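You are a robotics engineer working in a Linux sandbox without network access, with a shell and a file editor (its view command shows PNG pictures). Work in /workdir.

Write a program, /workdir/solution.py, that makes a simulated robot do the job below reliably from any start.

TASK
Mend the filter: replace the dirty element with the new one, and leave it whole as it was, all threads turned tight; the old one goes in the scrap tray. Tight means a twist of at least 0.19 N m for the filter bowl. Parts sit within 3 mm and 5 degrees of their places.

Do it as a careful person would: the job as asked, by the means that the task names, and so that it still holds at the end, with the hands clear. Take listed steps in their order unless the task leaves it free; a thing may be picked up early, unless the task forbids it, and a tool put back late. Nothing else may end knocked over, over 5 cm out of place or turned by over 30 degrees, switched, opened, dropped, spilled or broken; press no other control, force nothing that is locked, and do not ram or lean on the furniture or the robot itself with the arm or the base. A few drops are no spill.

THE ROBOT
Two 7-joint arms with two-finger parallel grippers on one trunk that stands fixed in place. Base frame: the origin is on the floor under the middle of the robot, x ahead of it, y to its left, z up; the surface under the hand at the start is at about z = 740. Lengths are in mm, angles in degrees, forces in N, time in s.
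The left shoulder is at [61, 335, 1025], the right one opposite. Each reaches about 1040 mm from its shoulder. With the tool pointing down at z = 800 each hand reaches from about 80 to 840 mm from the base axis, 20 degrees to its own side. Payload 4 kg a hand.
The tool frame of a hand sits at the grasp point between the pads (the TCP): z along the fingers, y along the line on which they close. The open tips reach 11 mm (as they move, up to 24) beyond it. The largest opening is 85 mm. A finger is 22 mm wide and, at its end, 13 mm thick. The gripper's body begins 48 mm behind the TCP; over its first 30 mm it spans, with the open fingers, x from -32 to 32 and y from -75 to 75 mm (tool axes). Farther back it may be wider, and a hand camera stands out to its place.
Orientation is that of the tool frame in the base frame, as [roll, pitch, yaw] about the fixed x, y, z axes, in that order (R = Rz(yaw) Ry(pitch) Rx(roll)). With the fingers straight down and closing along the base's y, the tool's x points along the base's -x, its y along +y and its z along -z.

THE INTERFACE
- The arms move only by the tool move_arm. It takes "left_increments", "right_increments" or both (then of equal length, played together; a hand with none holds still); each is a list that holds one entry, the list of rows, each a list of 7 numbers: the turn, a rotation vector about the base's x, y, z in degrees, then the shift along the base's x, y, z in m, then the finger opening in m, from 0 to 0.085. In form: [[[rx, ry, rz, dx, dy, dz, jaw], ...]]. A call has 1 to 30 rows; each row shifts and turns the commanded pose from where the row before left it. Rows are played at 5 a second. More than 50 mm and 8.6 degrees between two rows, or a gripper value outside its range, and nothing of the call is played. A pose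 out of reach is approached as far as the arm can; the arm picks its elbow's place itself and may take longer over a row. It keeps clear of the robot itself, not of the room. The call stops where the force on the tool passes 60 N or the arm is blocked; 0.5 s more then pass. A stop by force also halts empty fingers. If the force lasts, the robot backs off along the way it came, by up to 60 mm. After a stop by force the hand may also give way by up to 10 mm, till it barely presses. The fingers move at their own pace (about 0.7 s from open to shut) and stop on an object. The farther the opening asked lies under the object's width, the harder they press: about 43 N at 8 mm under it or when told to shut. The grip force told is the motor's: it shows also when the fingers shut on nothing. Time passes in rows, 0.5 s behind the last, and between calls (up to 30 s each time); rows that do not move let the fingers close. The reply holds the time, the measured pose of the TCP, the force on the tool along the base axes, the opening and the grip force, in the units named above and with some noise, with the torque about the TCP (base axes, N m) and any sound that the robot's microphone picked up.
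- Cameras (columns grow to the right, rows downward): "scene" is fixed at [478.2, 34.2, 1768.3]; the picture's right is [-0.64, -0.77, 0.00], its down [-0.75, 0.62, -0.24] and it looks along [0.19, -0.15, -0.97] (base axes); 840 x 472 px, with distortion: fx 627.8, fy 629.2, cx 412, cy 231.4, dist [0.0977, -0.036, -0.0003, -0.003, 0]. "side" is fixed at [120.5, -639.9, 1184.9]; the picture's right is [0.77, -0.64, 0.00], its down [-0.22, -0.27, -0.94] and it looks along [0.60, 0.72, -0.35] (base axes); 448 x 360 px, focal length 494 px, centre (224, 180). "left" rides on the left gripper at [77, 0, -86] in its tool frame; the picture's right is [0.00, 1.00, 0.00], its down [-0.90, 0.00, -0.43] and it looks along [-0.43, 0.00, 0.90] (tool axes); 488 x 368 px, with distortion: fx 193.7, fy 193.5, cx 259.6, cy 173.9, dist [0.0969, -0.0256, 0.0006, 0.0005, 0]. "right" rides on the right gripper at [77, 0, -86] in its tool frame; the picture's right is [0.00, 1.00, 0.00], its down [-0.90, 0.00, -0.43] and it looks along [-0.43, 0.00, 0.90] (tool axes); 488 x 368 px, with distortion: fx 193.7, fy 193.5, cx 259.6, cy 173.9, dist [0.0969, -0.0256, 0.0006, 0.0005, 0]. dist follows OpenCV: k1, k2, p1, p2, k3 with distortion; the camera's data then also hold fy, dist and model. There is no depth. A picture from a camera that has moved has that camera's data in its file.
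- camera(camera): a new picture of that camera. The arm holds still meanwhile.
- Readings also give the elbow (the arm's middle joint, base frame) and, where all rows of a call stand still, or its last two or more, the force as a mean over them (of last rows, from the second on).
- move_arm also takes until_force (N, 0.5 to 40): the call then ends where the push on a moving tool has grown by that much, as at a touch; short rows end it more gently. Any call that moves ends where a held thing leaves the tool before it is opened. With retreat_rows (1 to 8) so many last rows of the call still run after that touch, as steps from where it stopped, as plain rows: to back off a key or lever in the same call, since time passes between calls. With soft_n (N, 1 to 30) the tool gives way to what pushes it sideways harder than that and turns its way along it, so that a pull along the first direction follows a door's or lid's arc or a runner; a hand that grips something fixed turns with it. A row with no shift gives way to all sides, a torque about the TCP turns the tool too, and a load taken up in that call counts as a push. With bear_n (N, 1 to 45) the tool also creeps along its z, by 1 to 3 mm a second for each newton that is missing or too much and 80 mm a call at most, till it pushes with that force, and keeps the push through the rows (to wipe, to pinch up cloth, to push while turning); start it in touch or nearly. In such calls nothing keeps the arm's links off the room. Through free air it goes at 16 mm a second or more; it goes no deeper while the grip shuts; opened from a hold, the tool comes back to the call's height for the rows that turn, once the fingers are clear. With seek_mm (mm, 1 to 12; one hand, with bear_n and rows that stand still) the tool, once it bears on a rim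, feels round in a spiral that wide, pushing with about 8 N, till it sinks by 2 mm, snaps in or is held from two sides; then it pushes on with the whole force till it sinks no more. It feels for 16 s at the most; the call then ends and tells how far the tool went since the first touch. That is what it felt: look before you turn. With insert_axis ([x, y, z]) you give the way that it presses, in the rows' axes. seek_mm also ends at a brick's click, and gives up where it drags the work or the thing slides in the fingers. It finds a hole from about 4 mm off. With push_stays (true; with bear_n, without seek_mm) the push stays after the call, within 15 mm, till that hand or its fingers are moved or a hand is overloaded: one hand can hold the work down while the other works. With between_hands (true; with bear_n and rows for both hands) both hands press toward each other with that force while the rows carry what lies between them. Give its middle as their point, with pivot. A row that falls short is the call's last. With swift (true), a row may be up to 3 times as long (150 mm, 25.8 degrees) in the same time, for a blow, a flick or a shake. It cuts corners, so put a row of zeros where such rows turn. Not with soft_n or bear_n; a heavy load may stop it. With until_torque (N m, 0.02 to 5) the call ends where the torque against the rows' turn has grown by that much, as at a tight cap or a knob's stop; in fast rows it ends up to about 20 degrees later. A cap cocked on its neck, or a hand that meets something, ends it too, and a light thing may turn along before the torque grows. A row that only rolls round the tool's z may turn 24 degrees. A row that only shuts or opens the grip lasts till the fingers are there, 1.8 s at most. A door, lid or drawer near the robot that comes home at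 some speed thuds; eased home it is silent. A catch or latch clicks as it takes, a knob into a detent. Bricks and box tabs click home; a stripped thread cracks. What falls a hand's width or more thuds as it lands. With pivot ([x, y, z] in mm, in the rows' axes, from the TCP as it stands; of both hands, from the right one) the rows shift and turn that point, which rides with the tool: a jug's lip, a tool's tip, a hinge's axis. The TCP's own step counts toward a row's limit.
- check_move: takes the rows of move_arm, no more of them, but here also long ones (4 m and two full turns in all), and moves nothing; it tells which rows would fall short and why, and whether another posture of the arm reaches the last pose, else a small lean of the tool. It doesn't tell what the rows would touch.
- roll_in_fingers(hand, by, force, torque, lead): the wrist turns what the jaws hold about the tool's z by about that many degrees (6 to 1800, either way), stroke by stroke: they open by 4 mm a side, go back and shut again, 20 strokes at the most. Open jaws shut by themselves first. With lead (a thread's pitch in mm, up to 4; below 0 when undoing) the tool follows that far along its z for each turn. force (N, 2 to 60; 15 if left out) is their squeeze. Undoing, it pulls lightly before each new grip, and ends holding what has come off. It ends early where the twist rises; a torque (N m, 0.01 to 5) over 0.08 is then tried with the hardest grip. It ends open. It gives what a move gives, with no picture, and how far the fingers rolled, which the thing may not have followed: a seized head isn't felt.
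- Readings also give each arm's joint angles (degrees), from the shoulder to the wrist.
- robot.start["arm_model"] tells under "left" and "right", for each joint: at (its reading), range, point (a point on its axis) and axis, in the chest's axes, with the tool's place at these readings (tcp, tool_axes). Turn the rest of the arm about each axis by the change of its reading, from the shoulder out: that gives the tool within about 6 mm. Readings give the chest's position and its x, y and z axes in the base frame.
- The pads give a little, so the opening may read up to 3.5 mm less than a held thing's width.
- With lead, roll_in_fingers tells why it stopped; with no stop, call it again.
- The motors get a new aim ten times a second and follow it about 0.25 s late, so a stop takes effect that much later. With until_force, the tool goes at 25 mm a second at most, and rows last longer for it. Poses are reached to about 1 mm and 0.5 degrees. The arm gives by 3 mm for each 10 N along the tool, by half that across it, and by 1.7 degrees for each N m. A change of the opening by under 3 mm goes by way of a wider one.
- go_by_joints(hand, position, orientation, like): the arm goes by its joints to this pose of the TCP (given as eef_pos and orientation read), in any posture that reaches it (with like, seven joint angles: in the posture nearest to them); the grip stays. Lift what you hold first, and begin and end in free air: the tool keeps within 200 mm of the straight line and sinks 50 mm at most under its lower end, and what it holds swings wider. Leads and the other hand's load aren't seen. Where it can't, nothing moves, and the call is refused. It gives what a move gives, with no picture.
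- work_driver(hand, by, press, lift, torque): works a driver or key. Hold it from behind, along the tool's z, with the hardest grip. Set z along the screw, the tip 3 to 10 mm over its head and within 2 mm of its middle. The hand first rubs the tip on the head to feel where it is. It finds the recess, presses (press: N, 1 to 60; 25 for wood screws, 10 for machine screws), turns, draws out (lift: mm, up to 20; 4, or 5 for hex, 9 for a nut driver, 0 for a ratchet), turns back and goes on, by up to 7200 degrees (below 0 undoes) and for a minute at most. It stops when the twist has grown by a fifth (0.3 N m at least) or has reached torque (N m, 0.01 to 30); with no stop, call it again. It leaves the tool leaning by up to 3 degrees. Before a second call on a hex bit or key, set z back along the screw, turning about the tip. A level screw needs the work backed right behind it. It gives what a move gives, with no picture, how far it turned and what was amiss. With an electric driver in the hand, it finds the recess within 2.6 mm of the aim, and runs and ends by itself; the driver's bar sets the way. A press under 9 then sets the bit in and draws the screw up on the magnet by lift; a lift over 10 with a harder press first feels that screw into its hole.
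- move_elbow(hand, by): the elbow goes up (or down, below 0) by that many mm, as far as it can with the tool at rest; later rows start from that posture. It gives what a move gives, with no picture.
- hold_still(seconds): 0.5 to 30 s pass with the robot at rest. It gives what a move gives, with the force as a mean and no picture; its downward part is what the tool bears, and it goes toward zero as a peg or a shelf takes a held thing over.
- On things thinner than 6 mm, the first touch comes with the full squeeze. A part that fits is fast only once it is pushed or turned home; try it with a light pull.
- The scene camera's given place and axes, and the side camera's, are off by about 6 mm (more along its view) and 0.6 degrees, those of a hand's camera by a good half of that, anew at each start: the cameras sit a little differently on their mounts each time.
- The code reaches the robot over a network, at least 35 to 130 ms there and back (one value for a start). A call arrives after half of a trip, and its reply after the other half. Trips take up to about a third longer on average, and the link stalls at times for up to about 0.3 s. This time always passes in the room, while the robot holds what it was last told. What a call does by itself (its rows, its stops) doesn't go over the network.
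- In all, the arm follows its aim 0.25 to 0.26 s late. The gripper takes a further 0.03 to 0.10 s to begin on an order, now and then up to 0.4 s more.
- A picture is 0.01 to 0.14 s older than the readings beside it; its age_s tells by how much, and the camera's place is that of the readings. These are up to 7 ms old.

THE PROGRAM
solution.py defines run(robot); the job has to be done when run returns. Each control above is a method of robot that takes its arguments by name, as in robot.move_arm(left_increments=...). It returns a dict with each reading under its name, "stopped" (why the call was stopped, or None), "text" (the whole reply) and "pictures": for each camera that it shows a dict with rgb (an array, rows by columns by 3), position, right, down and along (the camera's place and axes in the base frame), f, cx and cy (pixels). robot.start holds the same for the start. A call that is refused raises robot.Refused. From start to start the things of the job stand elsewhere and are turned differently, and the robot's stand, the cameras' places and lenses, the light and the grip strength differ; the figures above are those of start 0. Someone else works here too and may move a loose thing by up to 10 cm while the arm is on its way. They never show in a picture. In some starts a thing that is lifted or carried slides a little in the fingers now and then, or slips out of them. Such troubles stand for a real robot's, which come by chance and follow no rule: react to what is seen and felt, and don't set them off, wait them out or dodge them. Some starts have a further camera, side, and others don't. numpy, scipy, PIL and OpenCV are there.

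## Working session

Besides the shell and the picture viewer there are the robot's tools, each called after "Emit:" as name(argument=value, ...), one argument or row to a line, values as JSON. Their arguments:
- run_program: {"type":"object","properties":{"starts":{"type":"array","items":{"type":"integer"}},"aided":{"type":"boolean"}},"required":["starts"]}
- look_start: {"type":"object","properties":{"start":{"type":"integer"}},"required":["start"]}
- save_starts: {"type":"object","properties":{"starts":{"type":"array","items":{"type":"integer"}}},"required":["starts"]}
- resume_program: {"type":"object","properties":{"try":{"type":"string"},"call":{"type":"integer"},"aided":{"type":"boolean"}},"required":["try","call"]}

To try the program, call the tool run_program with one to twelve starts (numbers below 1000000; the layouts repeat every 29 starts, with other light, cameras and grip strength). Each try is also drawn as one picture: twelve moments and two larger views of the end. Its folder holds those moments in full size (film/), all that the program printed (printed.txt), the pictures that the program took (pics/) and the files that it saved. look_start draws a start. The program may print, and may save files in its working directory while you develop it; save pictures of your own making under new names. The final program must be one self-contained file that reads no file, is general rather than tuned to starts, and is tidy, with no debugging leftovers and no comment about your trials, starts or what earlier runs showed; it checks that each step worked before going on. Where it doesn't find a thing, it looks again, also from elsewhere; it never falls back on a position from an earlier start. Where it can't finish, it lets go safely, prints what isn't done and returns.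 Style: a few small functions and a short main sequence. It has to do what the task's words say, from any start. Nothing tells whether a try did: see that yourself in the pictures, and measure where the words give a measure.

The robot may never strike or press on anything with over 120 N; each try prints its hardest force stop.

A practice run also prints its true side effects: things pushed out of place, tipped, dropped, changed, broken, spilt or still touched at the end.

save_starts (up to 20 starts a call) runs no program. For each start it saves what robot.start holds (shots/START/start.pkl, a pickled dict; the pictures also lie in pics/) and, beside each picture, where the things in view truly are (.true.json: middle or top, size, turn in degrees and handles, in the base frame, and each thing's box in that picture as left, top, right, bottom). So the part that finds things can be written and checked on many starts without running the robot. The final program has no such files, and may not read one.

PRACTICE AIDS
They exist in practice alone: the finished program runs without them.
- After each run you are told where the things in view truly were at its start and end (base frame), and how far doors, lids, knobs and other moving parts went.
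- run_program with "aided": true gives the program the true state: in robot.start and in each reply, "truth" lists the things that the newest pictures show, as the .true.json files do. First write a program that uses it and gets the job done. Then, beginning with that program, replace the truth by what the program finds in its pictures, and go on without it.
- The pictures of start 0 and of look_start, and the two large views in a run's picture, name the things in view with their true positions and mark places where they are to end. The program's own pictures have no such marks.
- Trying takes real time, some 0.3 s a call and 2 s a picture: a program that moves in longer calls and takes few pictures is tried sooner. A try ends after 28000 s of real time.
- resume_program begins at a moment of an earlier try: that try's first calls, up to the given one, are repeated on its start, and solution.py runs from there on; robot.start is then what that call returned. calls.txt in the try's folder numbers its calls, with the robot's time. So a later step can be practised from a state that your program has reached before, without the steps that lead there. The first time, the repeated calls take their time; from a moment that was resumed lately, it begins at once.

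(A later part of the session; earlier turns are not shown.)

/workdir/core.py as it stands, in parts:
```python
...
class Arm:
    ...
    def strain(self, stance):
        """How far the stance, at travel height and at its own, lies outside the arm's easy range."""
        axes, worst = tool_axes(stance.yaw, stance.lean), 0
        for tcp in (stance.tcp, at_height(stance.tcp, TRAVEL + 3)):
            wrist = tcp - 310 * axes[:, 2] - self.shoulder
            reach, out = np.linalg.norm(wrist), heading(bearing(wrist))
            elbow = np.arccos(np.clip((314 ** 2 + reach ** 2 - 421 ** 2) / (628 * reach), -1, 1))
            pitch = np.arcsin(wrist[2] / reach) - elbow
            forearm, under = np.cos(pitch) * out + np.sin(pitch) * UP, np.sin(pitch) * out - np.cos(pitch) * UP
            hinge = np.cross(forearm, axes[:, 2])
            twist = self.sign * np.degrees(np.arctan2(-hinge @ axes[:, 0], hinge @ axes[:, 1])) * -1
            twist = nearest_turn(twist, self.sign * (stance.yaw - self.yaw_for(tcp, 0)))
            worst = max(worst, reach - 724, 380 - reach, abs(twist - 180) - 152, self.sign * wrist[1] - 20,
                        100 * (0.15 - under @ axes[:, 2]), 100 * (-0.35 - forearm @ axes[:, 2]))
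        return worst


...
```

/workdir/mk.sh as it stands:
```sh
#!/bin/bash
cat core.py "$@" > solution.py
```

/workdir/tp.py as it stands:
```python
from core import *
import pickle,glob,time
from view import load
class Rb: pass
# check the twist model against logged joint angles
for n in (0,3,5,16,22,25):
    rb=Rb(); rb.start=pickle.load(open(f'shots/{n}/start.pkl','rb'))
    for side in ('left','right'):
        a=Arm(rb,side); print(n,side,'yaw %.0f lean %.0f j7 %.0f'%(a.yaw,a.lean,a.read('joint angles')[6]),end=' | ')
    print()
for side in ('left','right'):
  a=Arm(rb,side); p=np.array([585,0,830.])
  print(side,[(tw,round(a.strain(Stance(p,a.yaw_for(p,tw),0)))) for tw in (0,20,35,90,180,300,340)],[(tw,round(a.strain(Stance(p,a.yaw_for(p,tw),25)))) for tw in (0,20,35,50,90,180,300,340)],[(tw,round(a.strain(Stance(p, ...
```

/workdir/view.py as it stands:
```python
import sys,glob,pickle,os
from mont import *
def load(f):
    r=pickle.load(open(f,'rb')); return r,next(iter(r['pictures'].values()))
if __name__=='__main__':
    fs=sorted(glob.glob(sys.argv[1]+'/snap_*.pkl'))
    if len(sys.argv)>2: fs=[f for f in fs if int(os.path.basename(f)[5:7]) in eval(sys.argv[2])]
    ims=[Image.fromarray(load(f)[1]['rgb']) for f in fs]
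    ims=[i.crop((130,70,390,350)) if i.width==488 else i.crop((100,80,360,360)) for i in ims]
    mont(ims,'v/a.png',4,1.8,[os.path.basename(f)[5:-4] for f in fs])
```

```bash
cd /workdir && sed -i 's/hinge @ axes\[:, 1\])) \* -1/hinge @ axes[:, 1]))/' core.py && python tp.py | tail -2
```

```text
left [(0, 28), (20, 8), (35, 0), (90, 0), (180, 0), (300, 0), (340, 8)] [(0, 28), (20, 0), (35, 0), (50, 0), (90, 0), (180, 46), (300, 0), (340, 0)] [(35, 146), (65, 62), (90, 0), (120, 0), (150, 64), (180, 105), (210, 64), (240, 0), (270, 0), (300, 79)]
right [(0, 28), (20, 8), (35, 0), (90, 0), (180, 0), (300, 0), (340, 8)] [(0, 28), (20, 0), (35, 0), (50, 0), (90, 0), (180, 46), (300, 0), (340, 0)] [(35, 146), (65, 62), (90, 0), (120, 0), (150, 64), (180, 105), (210, 64), (240, 0), (270, 0), (300, 79)]
```

```bash
cd /workdir && ./mk.sh dbg.py
```

```text
(no output)
```

Emit:
run_program(
  starts=[4,14,0],
  aided=true,
)

```text
start 4: the program ran to its end; ended at 509 s after 239 calls; force stops 0; side effects: none; picture: runs/014_start4/film.png
truly, at the start (base frame, mm): new element middle [637.0, -134.0, 771.0], turned -27.0 degrees; filter bowl middle [585.0, -40.0, 824.0], turned -90.0 degrees; dirty element middle [585.0, -40.0, 811.0], turned -90.0 degrees; scrap tray top [595.0, 200.0, 744.0], turned -90.0 degrees; scrap tray middle [595.0, 200.0, 757.0], turned -90.0 degrees; leaflet middle [897.0, -49.0, 873.0], turned -84.0 degrees
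truly, at the end (base frame, mm): new element middle [585.0, -40.0, 811.0], turned -33.0 degrees; filter bowl middle [585.0, -40.0, 824.0], turned -60.0 degrees; dirty element middle [590.0, 202.0, 775.0], turned -84.0 degrees; scrap tray top [595.0, 200.0, 744.0], turned -90.0 degrees
#95 T:the bowl is not found at rest; calls 239 pics 33 t 509.2 el 329 cpu 75

start 14: the program ran to its end; ended at 358 s after 175 calls; force stops 0; side effects: none; picture: runs/014_start14/film.png
truly, at the start (base frame, mm): new element middle [654.0, 87.0, 771.0], turned -14.0 degrees; filter bowl middle [685.0, 10.0, 824.0], turned -90.0 degrees; dirty element middle [685.0, 10.0, 811.0], turned -90.0 degrees; scrap tray top [695.0, 250.0, 744.0], turned -90.0 degrees; scrap tray middle [695.0, 250.0, 757.0], turned -90.0 degrees
truly, at the end (base frame, mm): new element middle [685.0, 10.0, 811.0], turned -67.0 degrees; filter bowl middle [685.0, 10.0, 830.0], turned -39.0 degrees; dirty element middle [688.0, 248.0, 775.0], turned -86.0 degrees
#80 T:the bowl is not found at rest; #171 T:the hand cannot get there; Not done: put bowl on (the hand cannot get there)
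calls 175 pics 33 t 357.8 el 420 cpu 72

start 0: the program ran to its end; ended at 373 s after 182 calls; force stops 0; side effects: none; picture: runs/014_start0/film.png
truly, at the start (base frame, mm): new element middle [577.0, -261.0, 771.0], turned -91.0 degrees; filter bowl middle [685.0, -40.0, 824.0], turned -90.0 degrees; dirty element middle [685.0, -40.0, 811.0], turned -90.0 degrees; scrap tray top [695.0, 200.0, 744.0], turned -90.0 degrees; scrap tray middle [695.0, 200.0, 757.0], turned -90.0 degrees
truly, at the end (base frame, mm): new element middle [685.0, -40.0, 811.0], turned -89.0 degrees; filter bowl middle [685.0, -40.0, 824.0], turned -45.0 degrees; dirty element middle [699.0, 165.0, 775.0], turned -89.0 degrees; scrap tray top [695.0, 200.0, 744.0], turned -90.0 degrees
calls 182 pics 25 t 372.5 el 357 cpu 35
```

```bash
cd /workdir && grep -E "^  >|!!| pic " runs/014_start4/log.txt | grep -v grasp_bowl | cut -c1-190 | head -75; echo; tail -22 runs/014_start14/log.txt | cut -c1-190
```

```text
#4 pic 1 scene
  > spot  new element  420 -> [635.6 -136.0 740.0 t0 h0]  TRUE [ 637. -134.  771.] t0 err [-1.4 -2.   0. ] cpu 1.2
  > survey -> None  cpu 3.8
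  > plan bowl [582.8 -41.8 780.0 t0 h0]   -> (left [0.0 0.0 47.0 t180 h0] <583 -42 827 y74 l-0> [582.8 -41.8 780.0 t0 h0])  cpu 0.3
#6 pic 2 left
  > plan bowl [585.7 -39.5 780.0 t0 h0]   -> (right [0.0 0.0 47.0 t180 h0] <586 -40 827 y-66 l-0> [585.7 -39.5 780.0 t0 h0])  cpu 0.2
#9 pic 3 right
  > find_axis -> None  cpu 1.3
  > find bowl -> [585.0 -39.9 780.0 t0 h0]  cpu 0.0
  > unscrew -> None  cpu 0.1
#61 pic 4 right
  > watch bowl ->  [585.1 -39.1 856.5 t1 h-168] depth 46.3 TRUE t0 err [-0.4  0.8  1. ] cpu 0.8
  > spot  new element  130 -> [629.3 -71.6 755.5 t90 h-64]  TRUE [ 637. -134.  771.] t0 err [  5.7  34.4 -15.5] cpu 1.6
  > free_place bowl  -> [502.8 -211.8 740.0 t0 h0]  cpu 1.6
#63 pic 5 right
  > watch bowl ->  [501.6 -212.0 857.0 t0 h31] depth 46.1 TRUE t1 err [-1.3  1.1  1.5] cpu 0.7
  > spot  new element  130 -> [697.3 89.9 755.5 t90 h-120]  TRUE [ 637. -134.  771.] t0 err [ 44.7 197.1 -15.5] cpu 0.9
  > free_place bowl  -> [502.8 -211.8 740.0 t0 h0]  cpu 0.9
  > put right bowl  -> None  cpu 4.1
#68 pic 6 right
  > spot  bowl  170 -> [663.5 44.1 767.0 t90 h-133]  TRUE [ 503. -212.  783.] t0 err [131.1 224.1 -16. ] cpu 2.2
  > find bowl -> [663.5 44.1 767.0 t90 h-133]  cpu 0.0
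  > find bowl -> [663.5 44.1 767.0 t90 h-133]  cpu 0.0
  > free_place bowl -> [502.8 -211.8 740.0 t0 h0]  cpu 0.0
  > plan bowl [663.5 44.1 767.0 t90 h-133]   -> (left [-45.4 0.0 13.2 t105 h0] <632 9 768 y47 l15> [502.8 -211.8 740.0 t0 h0])  cpu 0.3
#74 pic 7 left
  > spot  bowl  170 -> [571.4 -176.7 767.0 t90 h39]  TRUE [ 503. -212.  783.] t0 err [102.2  62.7 -16. ] cpu 3.0
  > find bowl -> [571.4 -176.7 767.0 t90 h39]  cpu 0.0
  > free_place bowl -> [502.8 -211.8 740.0 t0 h0]  cpu 0.0
  > plan bowl [571.4 -176.7 767.0 t90 h39]   -> (right [-45.4 0.0 13.2 t105 h0] <608 -147 768 y-141 l15> [502.8 -211.8 740.0 t0 h0])  cpu 0.3
#79 pic 8 right
  > spot  bowl  170 -> [495.5 7.3 767.0 t90 h-29]  TRUE [ 503. -212.  783.] t0 err [ 30.7 198.5 -16. ] cpu 4.9
  > find bowl -> [495.5 7.3 767.0 t90 h-29]  cpu 0.0
  > free_place bowl -> [502.8 -211.8 740.0 t0 h0]  cpu 0.0
  > plan bowl [495.5 7.3 767.0 t90 h-29]   -> (left [-45.4 0.0 13.2 t105 h0] <537 -15 768 y151 l15> [502.8 -211.8 740.0 t0 h0])  cpu 0.3
#84 pic 9 left
  > spot  bowl  170 -> [594.1 -194.3 767.0 t90 h178]  TRUE [ 503. -212.  783.] t0 err [ 47.6  19.3 -16. ] cpu 5.9
  > find bowl -> [594.1 -194.3 767.0 t90 h178]  cpu 0.0
  > free_place bowl -> [502.8 -211.8 740.0 t0 h0]  cpu 0.0
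  > plan bowl [594.1 -194.3 767.0 t90 h178]   -> (left [-45.4 0.0 13.2 t105 h0] <547 -193 768 y-2 l15> [502.8 -211.8 740.0 t0 h0])  cpu 0.3
#89 pic 10 left
  > spot  bowl  170 -> [501.7 -211.8 740.0 t0 h0]  TRUE [ 503. -212.  783.] t0 err [-1.3  0.2  0.5] cpu 2.8
  > find bowl -> [501.7 -211.8 740.0 t0 h0]  cpu 0.0
  > free_place bowl None -> [502.8 -211.8 740.0 t0 h0]  cpu 0.0
  > plan bowl [501.7 -211.8 740.0 t0 h0]   -> (right [0.0 0.0 47.0 t180 h0] <502 -212 787 y-64 l-0> [502.8 -211.8 740.0 t0 h0])  cpu 0.4
#95 pic 11 right
  > spot  bowl  170 -> [651.4 37.5 767.0 t90 h-128]  TRUE [ 503. -212.  783.] t0 err [121.4 215.4 -16. ] cpu 2.2
!! TROUBLE shift the bowl is not found at rest
#99 pic 12 right
  > spot  bowl  170 -> [586.7 -23.9 780.8 t0 h0]  TRUE [ 503. -212.  783.] t0 err [ 83.7 188.1  41.3] cpu 2.0
  > find bowl -> [586.7 -23.9 780.8 t0 h0]  cpu 0.0
  > find bowl -> [586.7 -23.9 780.8 t0 h0]  cpu 0.0
  > free_place bowl None -> [502.8 -211.8 740.0 t0 h0]  cpu 0.0
  > plan bowl [586.7 -23.9 780.8 t0 h0]   -> (right [0.0 0.0 47.0 t180 h0] <587 -24 828 y-64 l-0> [502.8 -211.8 740.0 t0 h0])  cpu 0.5
#102 pic 13 right
  > spot  bowl  170 -> [604.5 -10.9 565.2 t26 h8]  TRUE [ 503. -212.  783.] t0 err [ 120.4  203.6 -178.7] cpu 2.5
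  > find bowl -> [604.5 -10.9 565.2 t26 h8]  cpu 0.0
  > free_place bowl None -> [502.8 -211.8 740.0 t0 h0]  cpu 0.0
  > plan bowl [604.5 -10.9 565.2 t26 h8]   -> (left [27.0 0.0 38.5 t145 h180] <625 -8 607 y8 l9> [502.8 -211.8 740.0 t0 h0])  cpu 0.3
#107 pic 14 left
  > spot  bowl  170 -> [623.6 -62.8 681.4 t30 h128]  TRUE [ 503. -212.  783.] t0 err [107.3 166.3 -63.8] cpu 4.0
  > find bowl -> [623.6 -62.8 681.4 t30 h128]  cpu 0.0
  > free_place bowl None -> [502.8 -211.8 740.0 t0 h0]  cpu 0.0
  > plan bowl [623.6 -62.8 681.4 t30 h128]   -> (right [-19.9 0.0 42.6 t155 h0] <609 -44 722 y-232 l-55> [502.8 -211.8 740.0 t0 h0])  cpu 0.3
#113 pic 15 right
  > spot  bowl  170 -> [499.6 -137.4 740.0 t27 h-41]  TRUE [ 503. -212.  783.] t0 err [11.2 61.7 -4.1] cpu 3.4
  > find bowl -> [499.6 -137.4 740.0 t27 h-41]  cpu 0.0
  > free_place bowl None -> [502.8 -211.8 740.0 t0 h0]  cpu 0.0
  > plan bowl [499.6 -137.4 740.0 t27 h-41]   -> (right [-12.2 0.0 45.4 t165 h0] <515 -151 782 y-221 l12> [502.8 -211.8 740.0 t0 h0])  cpu 0.3
#118 pic 16 right
  > spot  bowl  170 -> [503.4 -212.6 740.0 t0 h0]  TRUE [ 503. -212.  783.] t0 err [ 0.4 -0.6  0.5] cpu 3.8
  > find bowl -> [503.4 -212.6 740.0 t0 h0]  cpu 0.0
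  > free_place bowl None -> [502.8 -211.8 740.0 t0 h0]  cpu 0.0
  > plan bowl [503.4 -212.6 740.0 t0 h0]   -> (right [0.0 0.0 47.0 t180 h0] <503 -213 787 y-215 l-0> [502.8 -211.8 740.0 t0 h0])  cpu 0.3
#122 pic 17 right

#159 l t=330.7 n=8 p=[684.8,12.8,902.1] F=[0.3,0.4,-0.9] Mz=0.01 w=51.6 j=[24,-95,107,-78] el=123 
#160 l t=331.9 n=3 p=[685.4,9.4,901.8] F=[-0.3,-0.7,-0.9] Mz=-0.01 w=51.6 j=[23,-95,106,-79] el=130 
#161 pic 32 left
  > watch bowl ->  [684.3 9.5 857.1 t0 h-112] depth 44.7 TRUE t0 err [0.2 2.4 2.6] cpu 0.6
#162 l t=336.8 n=22 p=[685.7,7.7,838.4] F=[0.7,0.2,-0.3] Mz=0.0 w=51.6 j=[31,-95,102,-74] el=100 stopped in row 18 (left hand): the force on the tool changed by as much as 
#163 l t=338.1 n=2 p=[685.8,7.7,838.4] F=[0.0,-0.3,-0.2] Mz=0.02 w=75.8 j=[31,-95,102,-74] el=100 
#164 l t=339.5 n=4 p=[685.8,8.7,899.3] F=[0.7,-0.2,-0.1] Mz=0.01 w=75.8 j=[23,-93,106,-79] el=126 
#165 l t=340.7 n=2 p=[685.8,8.7,899.3] F=[0.0,-0.8,0.5] Mz=-0.03 w=85.3 j=[23,-93,106,-79] el=126 
  > put left bowl  -> None  cpu 1.4
  > shift bowl   -> None  cpu 18.8
#166 pic 33 left
  > spot  bowl  170 -> [685.8 12.4 787.3 t0 h0]  TRUE [685.  10. 830.] t0 err [0.8 2.4 0.8] cpu 2.6
#167 l t=344.8 n=15 p=[683.8,8.9,898.8] F=[0.2,-0.5,0.2] Mz=0.02 w=75.3 j=[3,-95,107,-78] el=173 
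#168 l t=345.9 n=13 p=[682.4,9.6,898.4] F=[1.0,-0.8,0.4] Mz=-0.03 w=75.3 j=[2,-95,108,-76] el=175 
#169 l t=346.9 n=12 p=[680.8,10.4,897.6] F=[0.6,0.2,0.3] Mz=0.01 w=75.3 j=[2,-94,108,-72] el=171 
#170 l t=348.0 n=12 p=[679.2,11.4,897.4] F=[0.5,0.5,0.2] Mz=-0.03 w=75.3 j=[2,-94,108,-69] el=173 
#171 l t=349.0 n=11 p=[677.3,11.5,897.4] F=[-0.4,-0.8,-0.1] Mz=0.01 w=75.3 j=[1,-94,108,-66] el=167 
!! TROUBLE grasp_bowl the hand cannot get there
#172 l t=350.2 n=2 p=[677.3,11.6,897.5] F=[0.3,0.0,-0.4] Mz=-0.01 w=85.2 j=[1,-94,108,-66] el=167 
#173 l t=351.2 n=2 p=[677.3,11.9,899.7] F=[-0.9,-1.1,1.1] Mz=0.02 w=85.2 j=[1,-94,109,-66] el=172 
#174 l t=352.2 n=2 p=[677.3,11.9,899.7] F=[0.5,0.9,-0.3] Mz=0.02 w=85.2 j=[1,-94,109,-66] el=172 
#175 l t=357.8 n=22 p=[268.9,299.8,1080.1] F=[0.2,-0.8,-0.3] Mz=-0.02 w=85.2 j=[113,-12,86,130] el=197 
```

```bash
cd /workdir && wc -l core.py dbg.py && cat core.py
```

```text
  773 core.py
   63 dbg.py
  836 total
"""Replace the dirty element of the air filter and screw its bowl back on tight.

Lengths are in mm and angles in degrees, in the base frame unless told otherwise.
"""
import itertools
from collections import namedtuple

import cv2
import numpy as np
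from scipy.optimize import minimize
from scipy.spatial.transform import Rotation

BENCH = 740.0
SEAT = BENCH + 40                    # top of the filter head, where element and bowl sit
TRAVEL = 900.0                       # an empty hand at this height clears all the parts
AHEAD = np.array([600.0, 0, BENCH])  # middle of the bench area that the hands can reach
UP = np.array([0.0, 0.0, 1.0])
STROKE, PITCH = 225, 2.0             # turn of the wrist per stroke; rise of the bowl per turn

Pose = namedtuple("Pose", "foot axis")         # of a round part; the bowl's foot is its mouth
Stance = namedtuple("Stance", "tcp yaw lean")  # of a hand; it leans about its closing line

# A part is a stack of tubes (from, to, radius, bore, look). MARK tubes have the part's
# colour, PLAIN ones do not, and CLEAR ones show whatever lies behind them.
MARK, PLAIN, CLEAR = 1, 2, 3
Part = namedtuple("Part", "name colour length radius grip_height tubes")
NEW = Part("new element", "blue", 62, 15.5, 42,
           ((0, 4, 15.5, 0, MARK), (4, 58, 14.5, 0, PLAIN), (58, 62, 15.5, 0, MARK)))
DIRTY = NEW._replace(name="dirty element")
BOWL = Part("bowl", "dark", 87, 27, 47,
            ((0, 17, 27, 21.2, MARK), (17, 69, 22, 0, CLEAR), (69.5, 87, 18, 0, MARK)))


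class Trouble(Exception):
    """A step did not go as planned."""


# ---------------------------------------------------------------- geometry

def unit(vector):
    return np.asarray(vector, float) / np.linalg.norm(vector)


def ramp(value, zero, one):
    return np.clip((value - zero) / (one - zero), 0, 1).astype(np.float32)


def heading(angle):
    return np.array([np.cos(np.radians(angle)), np.sin(np.radians(angle)), 0.0])


def bearing(vector):
    return np.degrees(np.arctan2(vector[1], vector[0]))


def nearest_turn(angle, to):
    return angle + 360 * round((to - angle) / 360)


def apart(a, b):
    """Level distance between points."""
    return np.linalg.norm((a - b)[..., :2], axis=-1)


def at_height(point, z):
    return np.array([point[0], point[1], z], float)


def box(*spans):
    return np.array(list(itertools.product(*spans)), float)


def middle(part, pose):
    return pose.foot + pose.axis * part.length / 2


def tilt(pose):
    return np.degrees(np.arccos(np.clip(pose.axis[2], -1, 1)))


def tool_axes(yaw, lean):
    """Rotation matrix of a hand whose fingers point down, leaning towards heading(yaw)."""
    side = heading(yaw + 90)
    fingers = heading(yaw) * np.sin(np.radians(lean)) - UP * np.cos(np.radians(lean))
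    return np.column_stack([np.cross(side, fingers), side, fingers])


def turned(rotation_vector):
    return Rotation.from_rotvec(rotation_vector, degrees=True).as_matrix()


def turn_between(a, b):
    return Rotation.from_matrix(b @ a.T).as_rotvec(degrees=True)


# ---------------------------------------------------------------- seeing

class View:
    """A picture sorted into colour masks, against which models of the parts are matched."""

    def __init__(self, picture, around, shift=0, gripper=()):
        self.picture = picture
        self.eye = np.array(picture["position"], float) + shift
        self.axes = np.array([picture[key] for key in ("right", "down", "along")], float)
        rgb = picture["rgb"].astype(np.float32) + 1
        self.unhidden = np.ones(rgb.shape[:2], np.float32)
        for corners in gripper:
            cv2.fillConvexPoly(self.unhidden, cv2.convexHull(self.project(corners).astype(np.int32)), 0)
        bench = self.plan(rgb * self.unhidden[..., None], at_height(around, BENCH), 180)[0].reshape(-1, 3)
        bench = bench[bench.min(1) > np.maximum(0.6 * bench.max(1), 30)]
        red, green, blue = cv2.split(rgb / np.median(bench if len(bench) else rgb.reshape(-1, 3), axis=0))
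        warmth = (red - blue) / (red + blue)
        self.light = np.maximum(np.maximum(red, green), blue)
        black = 0.42 if gripper else 0.55  # black parts look lighter from afar
        self.masks = {"blue": ramp(-warmth, 0.08, 0.19) * ramp(blue, 0.12, 0.2),
                      "dark": ramp(self.light, black + 0.16, black),
                      "brown": ramp(warmth, 0.08, 0.2),
                      "yellow": ramp(warmth, 0.25, 0.4) * ramp(red, 0.4, 0.6)}

    def project(self, points):
        lens = self.picture
        local = (points - self.eye) @ self.axes.T
        xy = local[..., :2] / np.maximum(local[..., 2:], 10)
        r2 = np.minimum((xy ** 2).sum(-1, keepdims=True), 3)
        xy = xy * (1 + lens["dist"][0] * r2 + lens["dist"][1] * r2 ** 2)
        return xy * [lens["f"], lens["fy"]] + [lens["cx"], lens["cy"]]

    def plan(self, image, centre, span):
        """The image as it falls on the level square round centre, 2 mm a cell, and the cells."""
        steps = np.arange(-span, span + 1, 2.0)
        cells = centre + np.stack(np.meshgrid(steps, steps, [0], indexing="ij"), -1)[:, :, 0]
        return cv2.remap(image, self.project(cells).astype(np.float32), None, cv2.INTER_LINEAR), cells

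    def draw(self, part, pose):
        """The window that the part fills, the share of each look per pixel, and its near margin."""
        across = unit(np.cross(pose.axis, [0.31, 0.57, 0.07]))
        angles = np.radians(np.arange(0, 360, 15))[:, None]
        ring = np.cos(angles) * across + np.sin(angles) * np.cross(pose.axis, across)
        tubes = np.array(part.tubes, float)
        rims = self.project(pose.foot + tubes[:, None, :2, None, None] * pose.axis
                            + tubes[:, 2:4, None, None, None] * ring)
        margin = 0.55 * part.radius * self.picture["f"] / np.linalg.norm(middle(part, pose) - self.eye)
        size = np.array(self.light.shape[::-1])
        low = np.clip(rims.min((0, 1, 2, 3)) - margin, 0, size - 2).astype(int)
        high = np.clip(rims.max((0, 1, 2, 3)) + margin + 2, low + 2, size).astype(int)
        rims = np.round(16 * (3 * (rims - low) + 1)).astype(np.int32)
        drawing = np.zeros(3 * (high - low)[::-1], np.uint8)
        level = (self.eye - pose.foot) @ pose.axis
        depth = np.maximum(tubes[:, 0] - level, level - tubes[:, 1]) + 1000 * (tubes[:, 4] == CLEAR)
        for i in np.argsort(-depth):
            cv2.fillConvexPoly(drawing, cv2.convexHull(rims[i, 0].reshape(-1, 2)), int(tubes[i, 4]), shift=4)
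            if tubes[i, 3]:
                area, bore = cv2.intersectConvexConvex(*(cv2.convexHull(r).astype(np.float32) for r in rims[i, 1]))
                if area > 0:
                    cv2.fillConvexPoly(drawing, bore.astype(np.int32), CLEAR, shift=4)
        shares = {look: cv2.resize(np.float32(drawing == look), tuple(high - low), interpolation=cv2.INTER_AREA)
                  for look in (MARK, PLAIN, CLEAR)}
        gap = cv2.distanceTransform(np.uint8(drawing[1::3, 1::3] == 0), cv2.DIST_L2, 3)
        return np.s_[low[1]:high[1], low[0]:high[0]], shares, ramp(gap, margin, margin / 2)

    def match(self, part, pose, held=False):
        """Overlap, from 0 to 1, of the part's marks in this pose with what is seen."""
        window, shares, near = self.draw(part, pose)
        seen, mark = self.masks[part.colour][window], shares[MARK]
        weight = self.unhidden[window] if part.colour == "dark" else 1
        stray = np.maximum(seen - mark, 0) * near * (1 - shares[CLEAR] * (0.5 if held else 1))
        expected = max((mark * weight).sum(), 0.5 * mark.sum(), 20)
        return (np.minimum(seen, mark) * weight).sum() / (expected + (stray * weight).sum())

    def fit(self, part, pose_at, unknowns, rounds=1, held=False):
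        """Best (match, pose) among the poses pose_at(x) for x near zero."""
        x = np.zeros(unknowns)
        for _ in range(rounds):
            simplex = x + 4 * np.eye(unknowns + 1, unknowns)
            best = minimize(lambda x: -self.match(part, pose_at(x), held), x, method="Nelder-Mead",
                            options={"initial_simplex": simplex, "xatol": 0.15, "fatol": 1})
            x = best.x
        return -best.fun, pose_at(x)

    def search(self, part, around, span, support):
        """(match, pose) of the part standing and lying on the support at each blob of its colour."""
        image, cells = self.plan(self.masks[part.colour] * self.unhidden, at_height(around, support + 40), span)
        blobs = cv2.GaussianBlur(image, (0, 0), 4.5) - cv2.GaussianBlur(image, (0, 0), 13)
        peaks = (blobs == cv2.dilate(blobs, np.ones((11, 11)))) & (blobs > 0.04)
        top = np.mean(part.tubes[-1][:2])
        for peak in cells[peaks][np.argsort(-blobs[peaks])][:14]:
            ray = (peak - self.eye) / (peak - self.eye)[2]
            yield self.fit(part, lambda x: Pose(peak + ray * (top - 40) + [*x, -top], UP), 2)

            def lying(x, angle):
                axis = heading(angle + 2 * x[2])
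                return Pose(peak + ray * (part.radius - 40) + [*x[:2], 0] - top * axis, axis)
            angle = max(range(0, 360, 20), key=lambda a: self.match(part, lying([0, 0, 0], a)))
            yield self.fit(part, lambda x: lying(x, angle), 3)

    def kinship(self, part, pose):
        """How well the pleats' colour suits this element, from 0 to 1; a half if they are hidden."""
        if part is BOWL:
            return 1
        window, shares, _ = self.draw(part, pose)
        brown = ((self.masks["brown"][window] * shares[PLAIN]).sum() + 3) / (shares[PLAIN].sum() + 6)
        return brown if part is DIRTY else 1 - brown

    def filter_seat(self):
        """Foot of the bowl that stands between two brass fittings, or None."""
        seat, best = None, 0.6
        for score, pose in self.search(BOWL, AHEAD, 350, SEAT):
            brass, cells = self.plan(self.masks["yellow"], pose.foot - 20 * UP, 64)
            brass = cv2.blur(brass, (5, 5))
            opposed = np.minimum(brass, brass[::-1, ::-1])[apart(cells, pose.foot) > 44].max()
            if score > best and tilt(pose) < 1 and opposed > 0.15:
                seat, best = pose.foot, score
        return seat

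    def tray_outline(self, around):
        """Points round the rim of the yellow tray, or None."""
        yellow, cells = self.plan(self.masks["yellow"], at_height(around, BENCH + 35), 400)
        yellow = cv2.morphologyEx(np.uint8(yellow > 0.5), cv2.MORPH_OPEN, np.ones((7, 7)))
        outlines = cv2.findContours(yellow, cv2.RETR_EXTERNAL, cv2.CHAIN_APPROX_SIMPLE)[0]
        if not outlines or max(map(cv2.contourArea, outlines)) < 1500:
            return None
        columns, rows = cv2.convexHull(max(outlines, key=cv2.contourArea))[:, 0].T
        return np.float32(cells[rows, columns, :2])

    def bare_bench(self, around):
        """Cells of the bench beside a point, and their distance from any edge or thing."""
        light, cells = self.plan(self.light, at_height(around, BENCH), 380)
        contrast = cv2.morphologyEx(cv2.GaussianBlur(light, (0, 0), 1.2), cv2.MORPH_GRADIENT, np.ones((3, 3)))
        room = 2 * cv2.distanceTransform(np.uint8((contrast < 0.07) & (abs(light - 1) < 0.4)), cv2.DIST_L2, 5)
        cells, room = cells[::5, ::5], room[::5, ::5]
        beside = (abs(cells[..., 0] - around[0] + 40) <= 60) & (apart(cells, around) < 280)
        return cells[beside], room[beside]


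# ---------------------------------------------------------------- moving

class Arm:
    """One arm. Its twist is the yaw counted from the way it reaches out, towards its own side."""

    def __init__(self, robot, side):
        self.robot, self.side, self.reply = robot, side, robot.start
        self.sign = 1 if side == "left" else -1
        self.shoulder = np.array([61.0, 335.0 * self.sign, 1025.0])
        self.jaw = 85
        self.grip = None  # pose of the held part, in tool axes
        self.camera_shift = np.zeros(3)
        self.parked = False
        self.aim, self.aim_axes = self.tcp, self.axes

    def read(self, name):
        return np.array(self.reply[f"{self.side}_{name}"], float)

    @property
    def tcp(self):
        return self.read("eef_pos")

    @property
    def axes(self):
        return Rotation.from_euler("xyz", self.read("orientation"), degrees=True).as_matrix()

    @property
    def yaw(self):
        """Yaw with its whole turns, as the wrist is wound."""
        wound = self.yaw_for(self.tcp, 180 - self.read("joint angles")[6])
        return nearest_turn(bearing(self.aim_axes[:, 1]) - 90, wound)

    @property
    def lean(self):
        fingers = self.aim_axes[:, 2]
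        return np.degrees(np.arctan2(fingers @ heading(self.yaw), -fingers[2]))

    @property
    def held(self):
        return Pose(self.tcp + self.axes @ self.grip.foot, self.axes @ self.grip.axis)

    def yaw_for(self, point, twist):
        return bearing(point - self.shoulder) + self.sign * twist

    def play(self, turns, shift, rests, **options):
        """Play one row per turn, sharing out the shift; returns why it stopped early, if it did."""
        rows = [[*turn, *(shift / len(turns) / 1000), self.jaw / 1000] for turn in turns]
        rows += [[0] * 6 + [self.jaw / 1000]] * rests
        self.parked = False
        for first in range(0, len(rows), 30):
            chunk = np.array(rows[first:first + 30], float)
            self.reply = self.robot.move_arm(**{f"{self.side}_increments": [chunk.tolist()]}, **options)
            stopped = self.reply["stopped"] or ""
            for row in chunk:
                self.aim, self.aim_axes = self.aim + 1000 * row[3:6], turned(row[:3]) @ self.aim_axes
            if stopped or "bear_n" in options:
                self.aim, self.aim_axes = self.tcp, self.axes
            if self.grip is not None and self.read("grip_width") < 20:
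                self.grip = None
                raise Trouble("the part slipped out of the fingers")
            if stopped:
                return stopped
        return None

    def move(self, rise=0.0, turn=0.0, step=25.0, turn_step=22.5, rests=1, **options):
        """Rise and turn about the fingers (anticlockwise from above) from where the hand is."""
        count = int(max(1, np.ceil(abs(rise) / step), np.ceil(abs(turn) / turn_step)))
        return self.play([-self.aim_axes[:, 2] * turn / count] * count, rise * UP, rests, **options)

    def feel(self, rise, force=4):
        """Rise or sink slowly; true if something was met on the way."""
        return bool(self.move(rise, step=4, rests=0, until_force=force))

    def set_jaw(self, opening):
        self.jaw = opening
        self.move()

    def go(self, stance, step=40.0, within=2.5):
        """Go straight to the stance, correcting until the readings agree with it."""
        for _ in range(5):
            start, end = np.array([self.yaw, self.lean]), np.array([stance.yaw, stance.lean])
            shift = stance.tcp - self.aim
< truncated lines 321-476 >
...se) + x[:3] - axis * part.length / 2, axis)
        if 0.3 < score < 0.75 and view.unhidden.min() == 0:
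            across = unit(np.cross(pose.axis, [0.31, 0.57, 0.07]))
            free_score, free_pose = view.fit(part, propped, 5, rounds=4)
            if free_score > score + 0.1 and view.kinship(part, free_pose) > 0.5:
                score, pose = free_score, free_pose
        return pose if score > 0.55 else None

    def find(self, part):
        """Where the part was last seen, else where it shows in the overviews."""
        if not self.poses[part]:
            sightings = (self.spot(view, part, self.seat, 420) for view in self.overviews())
            self.poses[part] = next(filter(None, sightings), None)
        if not self.poses[part]:
            raise Trouble(f"the {part.name} is not in sight")
        return self.poses[part]

    def look_again(self, part, around):
        self.poses[part] = self.spot(self.arm.view(), part, around, 170)
        return self.poses[part]

    # ------------------------------------------------------------ places

    def on_seat(self, view=None):
        return Pose(self.seat, UP)

    def tray_floor(self, view=None):
        """Middle of the tray's floor, as it shows in the view or else as last seen."""
        outline = view and view.tray_outline(self.seat)
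        if outline is not None:
            self.tray = outline
        return self.tray is not None and Pose(at_height(cv2.minAreaRect(self.tray)[0], BENCH + 4), UP)

    def obstacles(self, but):
        """(middle, radius, top) of upright cylinders round the filter, the tray and the other parts."""
        things = [(self.seat, 64, SEAT), (self.seat, 22, SEAT + 10), (self.seat, 7, SEAT + 29),
                  (self.tray_floor().foot, 90, BENCH + 35)]
        for part, pose in self.poses.items():
            if part is not but and pose:
                half = part.length / 2 * abs(pose.axis[2])
                radius = part.radius + (part.length / 2 - half) / 2
                things.append((middle(part, pose), radius, middle(part, pose)[2] + max(half, part.radius)))
        return things

    def free_place(self, part, view=None):
        """A place to stand the part: beside the filter, in reach and with room all round."""
        if view and part is not NEW and self.poses[NEW]:
            self.poses[NEW] = self.spot(view, NEW, self.poses[NEW].foot, 130) or self.poses[NEW]
        cells, room = self.bench
        for centre, radius, _ in self.obstacles(part):
            room = np.minimum(room, apart(cells, centre) - radius)
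        too_far = np.maximum(apart(cells, self.turner.shoulder) - 690, 0)
        return Pose(cells[np.argmax(np.minimum(room, 120) - 0.2 * apart(cells, self.seat) - 3 * too_far)], UP)

    # ------------------------------------------------------------ choosing a grip

    def best_stance(self, arm, part, grip, pose):
        """(cost, stance) of the easiest and roomiest way to hold the part in this grip at this pose."""
        half = part.radius + 9
        hand = np.vstack([box((-11, 11), (-half - 13, -half, half, half + 13), (22,)),
                          box((-19, 19), (-half - 33, half + 33), (-20,)),
                          box((-32, 32), (-75, 0, 75), (-48,)), box((100,), (-22, 22), (-75,)),
                          box((-48, 48), (-30, 30), (-110, -150, -190, -230))])
        things = [thing for thing in self.obstacles(part) if thing[1] != 90 or apart(thing[0], pose.foot) > 50]

        def cost(stance):
            points = stance.tcp + hand @ tool_axes(stance.yaw, stance.lean).T
            gap = min(np.maximum(apart(points, centre) - radius, points[:, 2] - top).min()
                      for centre, radius, top in things)
            return (3 * arm.strain(stance) + 2 * max(0, 8 - gap) + 10 * max(0, BENCH + 1 - points[:, 2].min())
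                    + 0.2 * max(0, points[:, 0].max() - self.seat[0] - 100)
                    + 0.1 * abs(stance.lean) + 0.005 * abs(stance.yaw - arm.yaw))
        return min(((cost(stance), stance) for stance in arm.stances(grip, pose)), key=lambda c: c[0])

    def plan(self, part, pose, goals, arms):
        """The (arm, grip, stance, goal) that best takes the part from its pose to one of the goals."""
        lying = tilt(pose) > 40
        flipped = Pose(pose.foot + part.length * pose.axis, -pose.axis)
        leans = (-90, -75, -65, -55, 30, 90) if lying else (0, 15, 25, 35, -15, -25)
        plans = []
        for arm, lean, start in itertools.product(arms, leans, [pose, flipped][:1 + (lying and part is not BOWL)]):
            axis = tool_axes(0, lean).T @ UP
            grip = Pose(-part.grip_height * axis + [0, 0, 28 - part.radius if lying else 0], axis)
            cost, stance = self.best_stance(arm, part, grip, start)
            for rank, goal in enumerate(goals):
                total = cost + self.best_stance(arm, part, grip, goal)[0] + 40 * rank + (arm is not self.arm)
                plans.append((total, (arm, grip, stance, goal)))
        return min(plans, key=lambda p: p[0])[1]

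    # ------------------------------------------------------------ handling

    def hover(self, arm, part, pose, stance):
        top = max(pose.foot[2], pose.foot[2] + part.length * pose.axis[2], BENCH + 60)
        arm.jaw = 85
        self.use(arm).travel(stance._replace(tcp=at_height(stance.tcp, top + 45)))

    def pick(self, arm, part, grip, stance):
        arm.jaw = 2 * part.radius + 18
        arm.go(stance._replace(tcp=at_height(stance.tcp, arm.tcp[2])), within=1.5)
        if arm.feel(stance.tcp[2] - arm.tcp[2]) and arm.tcp[2] > stance.tcp[2] + 3:
            raise Trouble(f"the fingers met something above the {part.name}")
        arm.set_jaw(0)
        if abs(arm.read("grip_width") - 2 * part.radius + 1) > 5:
            raise Trouble(f"the fingers missed the {part.name}")
        arm.grip = grip
        if arm.feel(8, force=12):
            raise Trouble(f"the {part.name} does not lift")

    def put(self, arm, part, place):
        """Lift the held part clear, carry it to place(view), lower it by touch and let go."""
        clear = max(top for _, _, top in self.obstacles(part)) + 14
        for _ in range(3):
            arm.move(max(0, clear + part.grip_height - arm.tcp[2], clear - arm.held.foot[2]), step=15, rests=2)
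            view = arm.watch(part)
            if arm.grip.foot @ -arm.grip.axis > part.grip_height + 22:
                raise Trouble(f"the {part.name} hangs by its tip")
            if arm.held.foot[2] > clear - 4:
                break
        goal = place(view)
        for _ in range(4):
            stance = self.best_stance(arm, part, arm.grip, goal)[1]
            arm.go(stance._replace(tcp=stance.tcp + (clear - goal.foot[2]) * UP), step=30, within=1)
            goal = place(arm.watch(part))
            if apart(arm.held.foot, goal.foot) < (1.5 if goal.foot[2] == SEAT else 15):
                break
        if not arm.feel(goal.foot[2] - arm.held.foot[2] - 10):
            raise Trouble(f"nothing bears the {part.name}")
        if part is NEW and goal.foot[2] == SEAT and arm.held.foot[2] > SEAT + 15:
            arm.watch(part)
            if arm.held.foot[2] > SEAT + 15:
                arm.move(rests=3, bear_n=8, seek_mm=7, insert_axis=[0, 0, -1])
        arm.release()

    def shift(self, part, place, done):
        """Look at the part from close by and, unless it is done with, move it one step towards place."""
        for _ in range(5):
            guess = self.find(part)
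            goals = self.goals(part, guess, place)
            arm, _, stance, _ = self.plan(part, guess, goals, self.arms)
            self.hover(arm, part, guess, stance)
            pose = self.look_again(part, guess.foot)
            if pose and np.linalg.norm(middle(part, pose) - middle(part, guess)) < 12 and abs(pose.axis @ guess.axis) > 0.97:
                break
        else:
            raise Trouble(f"the {part.name} is not found at rest")
        if not done(pose):
            arm, grip, stance, goal = self.plan(part, pose, goals, [arm])
            self.pick(arm, part, grip, stance)
            self.put(arm, part, place if tilt(pose) < 40 else lambda view: goal)

    def goals(self, part, pose, place):
        """A standing part goes to its place; a fallen one is stood up, or else first laid handier."""
        if tilt(pose) < 40:
            return [place()]
        stand = self.free_place(part)
        across = heading(self.turner.yaw_for(stand.foot, 90))
        return [stand, Pose(stand.foot + part.radius * UP - part.length / 2 * across, across)]

    def bring(self, part, place, done):
        """Get the part to place until done(pose) is seen to hold, whatever slips or is moved."""
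        why = f"the {part.name} does not stay in its place"
        for _ in range(12):
            try:
                pose = self.find(part)
                if part is BOWL and place != self.on_seat and apart(pose.foot, self.seat) < 6:
                    self.unscrew()
                    self.put(self.turner, BOWL, place)
                else:
                    self.shift(part, place, done)
            except Trouble as trouble:
                why = trouble
                self.arm.let_go()
            pose = self.look_again(part, self.arm.tcp)
            if pose and done(pose):
                return
        raise Trouble(why)

    # ------------------------------------------------------------ the thread

    def stroke_ends(self):
        return sorted(self.turner.yaw_for(self.seat, twist) for twist in (50, 50 + STROKE))

    def grasp_bowl(self, yaw):
        """Shut the fingers on the bowl where it stands on the filter."""
        arm = self.use(self.turner)
        stance = Stance(self.seat + (BOWL.grip_height + 4) * UP, yaw, 0)
        if arm.tcp[2] > stance.tcp[2] + 15:
            arm.jaw = 75
            arm.travel(stance._replace(tcp=at_height(self.seat, TRAVEL)))
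            if arm.feel(stance.tcp[2] - arm.tcp[2]):
                raise Trouble("the fingers met something above the bowl")
        else:
            arm.set_jaw(68)
            arm.move(turn=yaw - arm.yaw, rests=0)
        arm.go(stance, within=1)
        arm.set_jaw(0)
        if abs(arm.read("grip_width") - 51) > 5:
            raise Trouble("the fingers missed the bowl")
        return arm

    def find_axis(self):
        """Feel the filter's axis by gripping the bowl crosswise, and set both hand cameras by it."""
        self.turner = min(self.arms, key=lambda arm: apart(arm.shoulder, self.seat))
        sightings = []
        for arm in sorted(self.arms, key=lambda arm: arm is self.turner):
            self.hover(arm, BOWL, self.on_seat(), self.plan(BOWL, self.on_seat(), [self.on_seat()], [arm])[2])
            view = arm.view()
            score, pose = view.fit(BOWL, lambda x: Pose(self.seat + [*(2 * x), 0], UP), 2, rounds=2)
            self.seat = pose.foot
            score, pose = view.fit(BOWL, lambda x: Pose(self.seat + x, UP), 3, rounds=2)
            if score < 0.65:
                raise Trouble("the bowl is not seen from close by")
            sightings.append((arm, arm.axes, pose.foot))
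        for attempt in range(6):
            arm = self.grasp_bowl(self.stroke_ends()[0] + 90 * (1 - attempt % 2))
            error = (arm.tcp - self.seat) @ arm.axes[:, 1]
            self.seat = at_height(self.seat + error * arm.axes[:, 1], SEAT)
            if attempt % 2 and max(abs(error), abs(last)) < 2.5:
                break
            last = error
        for arm, axes, seen in sightings:
            arm.camera_shift = axes.T @ (self.seat - seen)
        self.poses[BOWL] = self.poses[DIRTY] = self.on_seat()

    def unscrew(self):
        """Turn the bowl anticlockwise until a light pull lifts it; ends holding it."""
        for _ in range(9):
            arm = self.grasp_bowl(self.stroke_ends()[0])
            if arm.move(PITCH * STROKE / 360, STROKE):
                raise Trouble("the bowl does not turn")
            height = arm.tcp[2]
            arm.feel(9, force=6)
            if arm.tcp[2] > height + 5:
                arm.grip = Pose(np.array([0.0, 0.0, BOWL.grip_height]), -UP)
                return
        raise Trouble("the bowl does not come off")

    def screw_down(self):
        """Turn the bowl clockwise until it stops, then tighten; true if it went far and is tight."""
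        start = self.stroke_ends()[1]
        self.grasp_bowl(start - 90)
        angle = 0
        for stroke in range(9):
            arm = self.grasp_bowl(start)
            if stroke == 0:
                arm.feel(-8)
                arm.move(-1.5, rests=0)
            stopped = arm.move(-PITCH * STROKE / 360, -STROKE, turn_step=15, rests=0, until_torque=0.2)
            angle += start - arm.yaw
            if stopped:
                break
        torque = 0
        while angle > 720 and torque < 0.5 and start - arm.yaw < STROKE + 15:
            arm.move(turn=-3, turn_step=1.5, rests=2)
            torque = max(torque, arm.read("moment")[2])
        arm.release()
        pose = self.look_again(BOWL, self.seat)
        return torque > 0.28 and pose and np.linalg.norm(pose.foot - self.seat) < 5

    # ------------------------------------------------------------ the steps

    def take_bowl_off(self):
        self.bring(BOWL, lambda view=None: self.free_place(BOWL, view),
                   lambda pose: tilt(pose) < 12 and pose.foot[2] < BENCH + 8 and apart(pose.foot, self.seat) > 90
                   and apart(pose.foot, self.tray_floor().foot) > 80)

    def scrap_dirty_element(self):
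        def in_tray(pose):
            centre = middle(DIRTY, pose)
            return cv2.pointPolygonTest(self.tray, tuple(centre[:2]), True) > 15 and centre[2] < BENCH + 43
        self.bring(DIRTY, self.tray_floor, in_tray)

    def seat_new_element(self):
        self.bring(NEW, self.on_seat, lambda pose: tilt(pose) < 12 and np.linalg.norm(pose.foot - self.seat) < 7)

    def put_bowl_on(self):
        for _ in range(3):
            self.bring(BOWL, self.on_seat, lambda pose: tilt(pose) < 12 and apart(pose.foot, self.seat) < 6
                       and pose.foot[2] < SEAT + 18)
            if self.screw_down():
                return
            self.take_bowl_off()
        raise Trouble("the bowl does not screw down tight")

    def clear_hands(self):
        for arm in self.arms:
            if not arm.parked:
                arm.let_go()
                arm.park()


def run(robot):
    job = Job(robot)
    steps = [job.survey, job.find_axis, job.take_bowl_off, job.scrap_dirty_element,
             job.seat_new_element, job.put_bowl_on, job.clear_hands]
    while steps:
        try:
            steps[0]()
            steps.pop(0)
        except (Trouble, robot.Refused) as trouble:
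            print(f"Not done: {', '.join(step.__name__.replace('_', ' ') for step in steps[:-1] or steps)} ({trouble})")
            steps = steps[1:][-1:]
```

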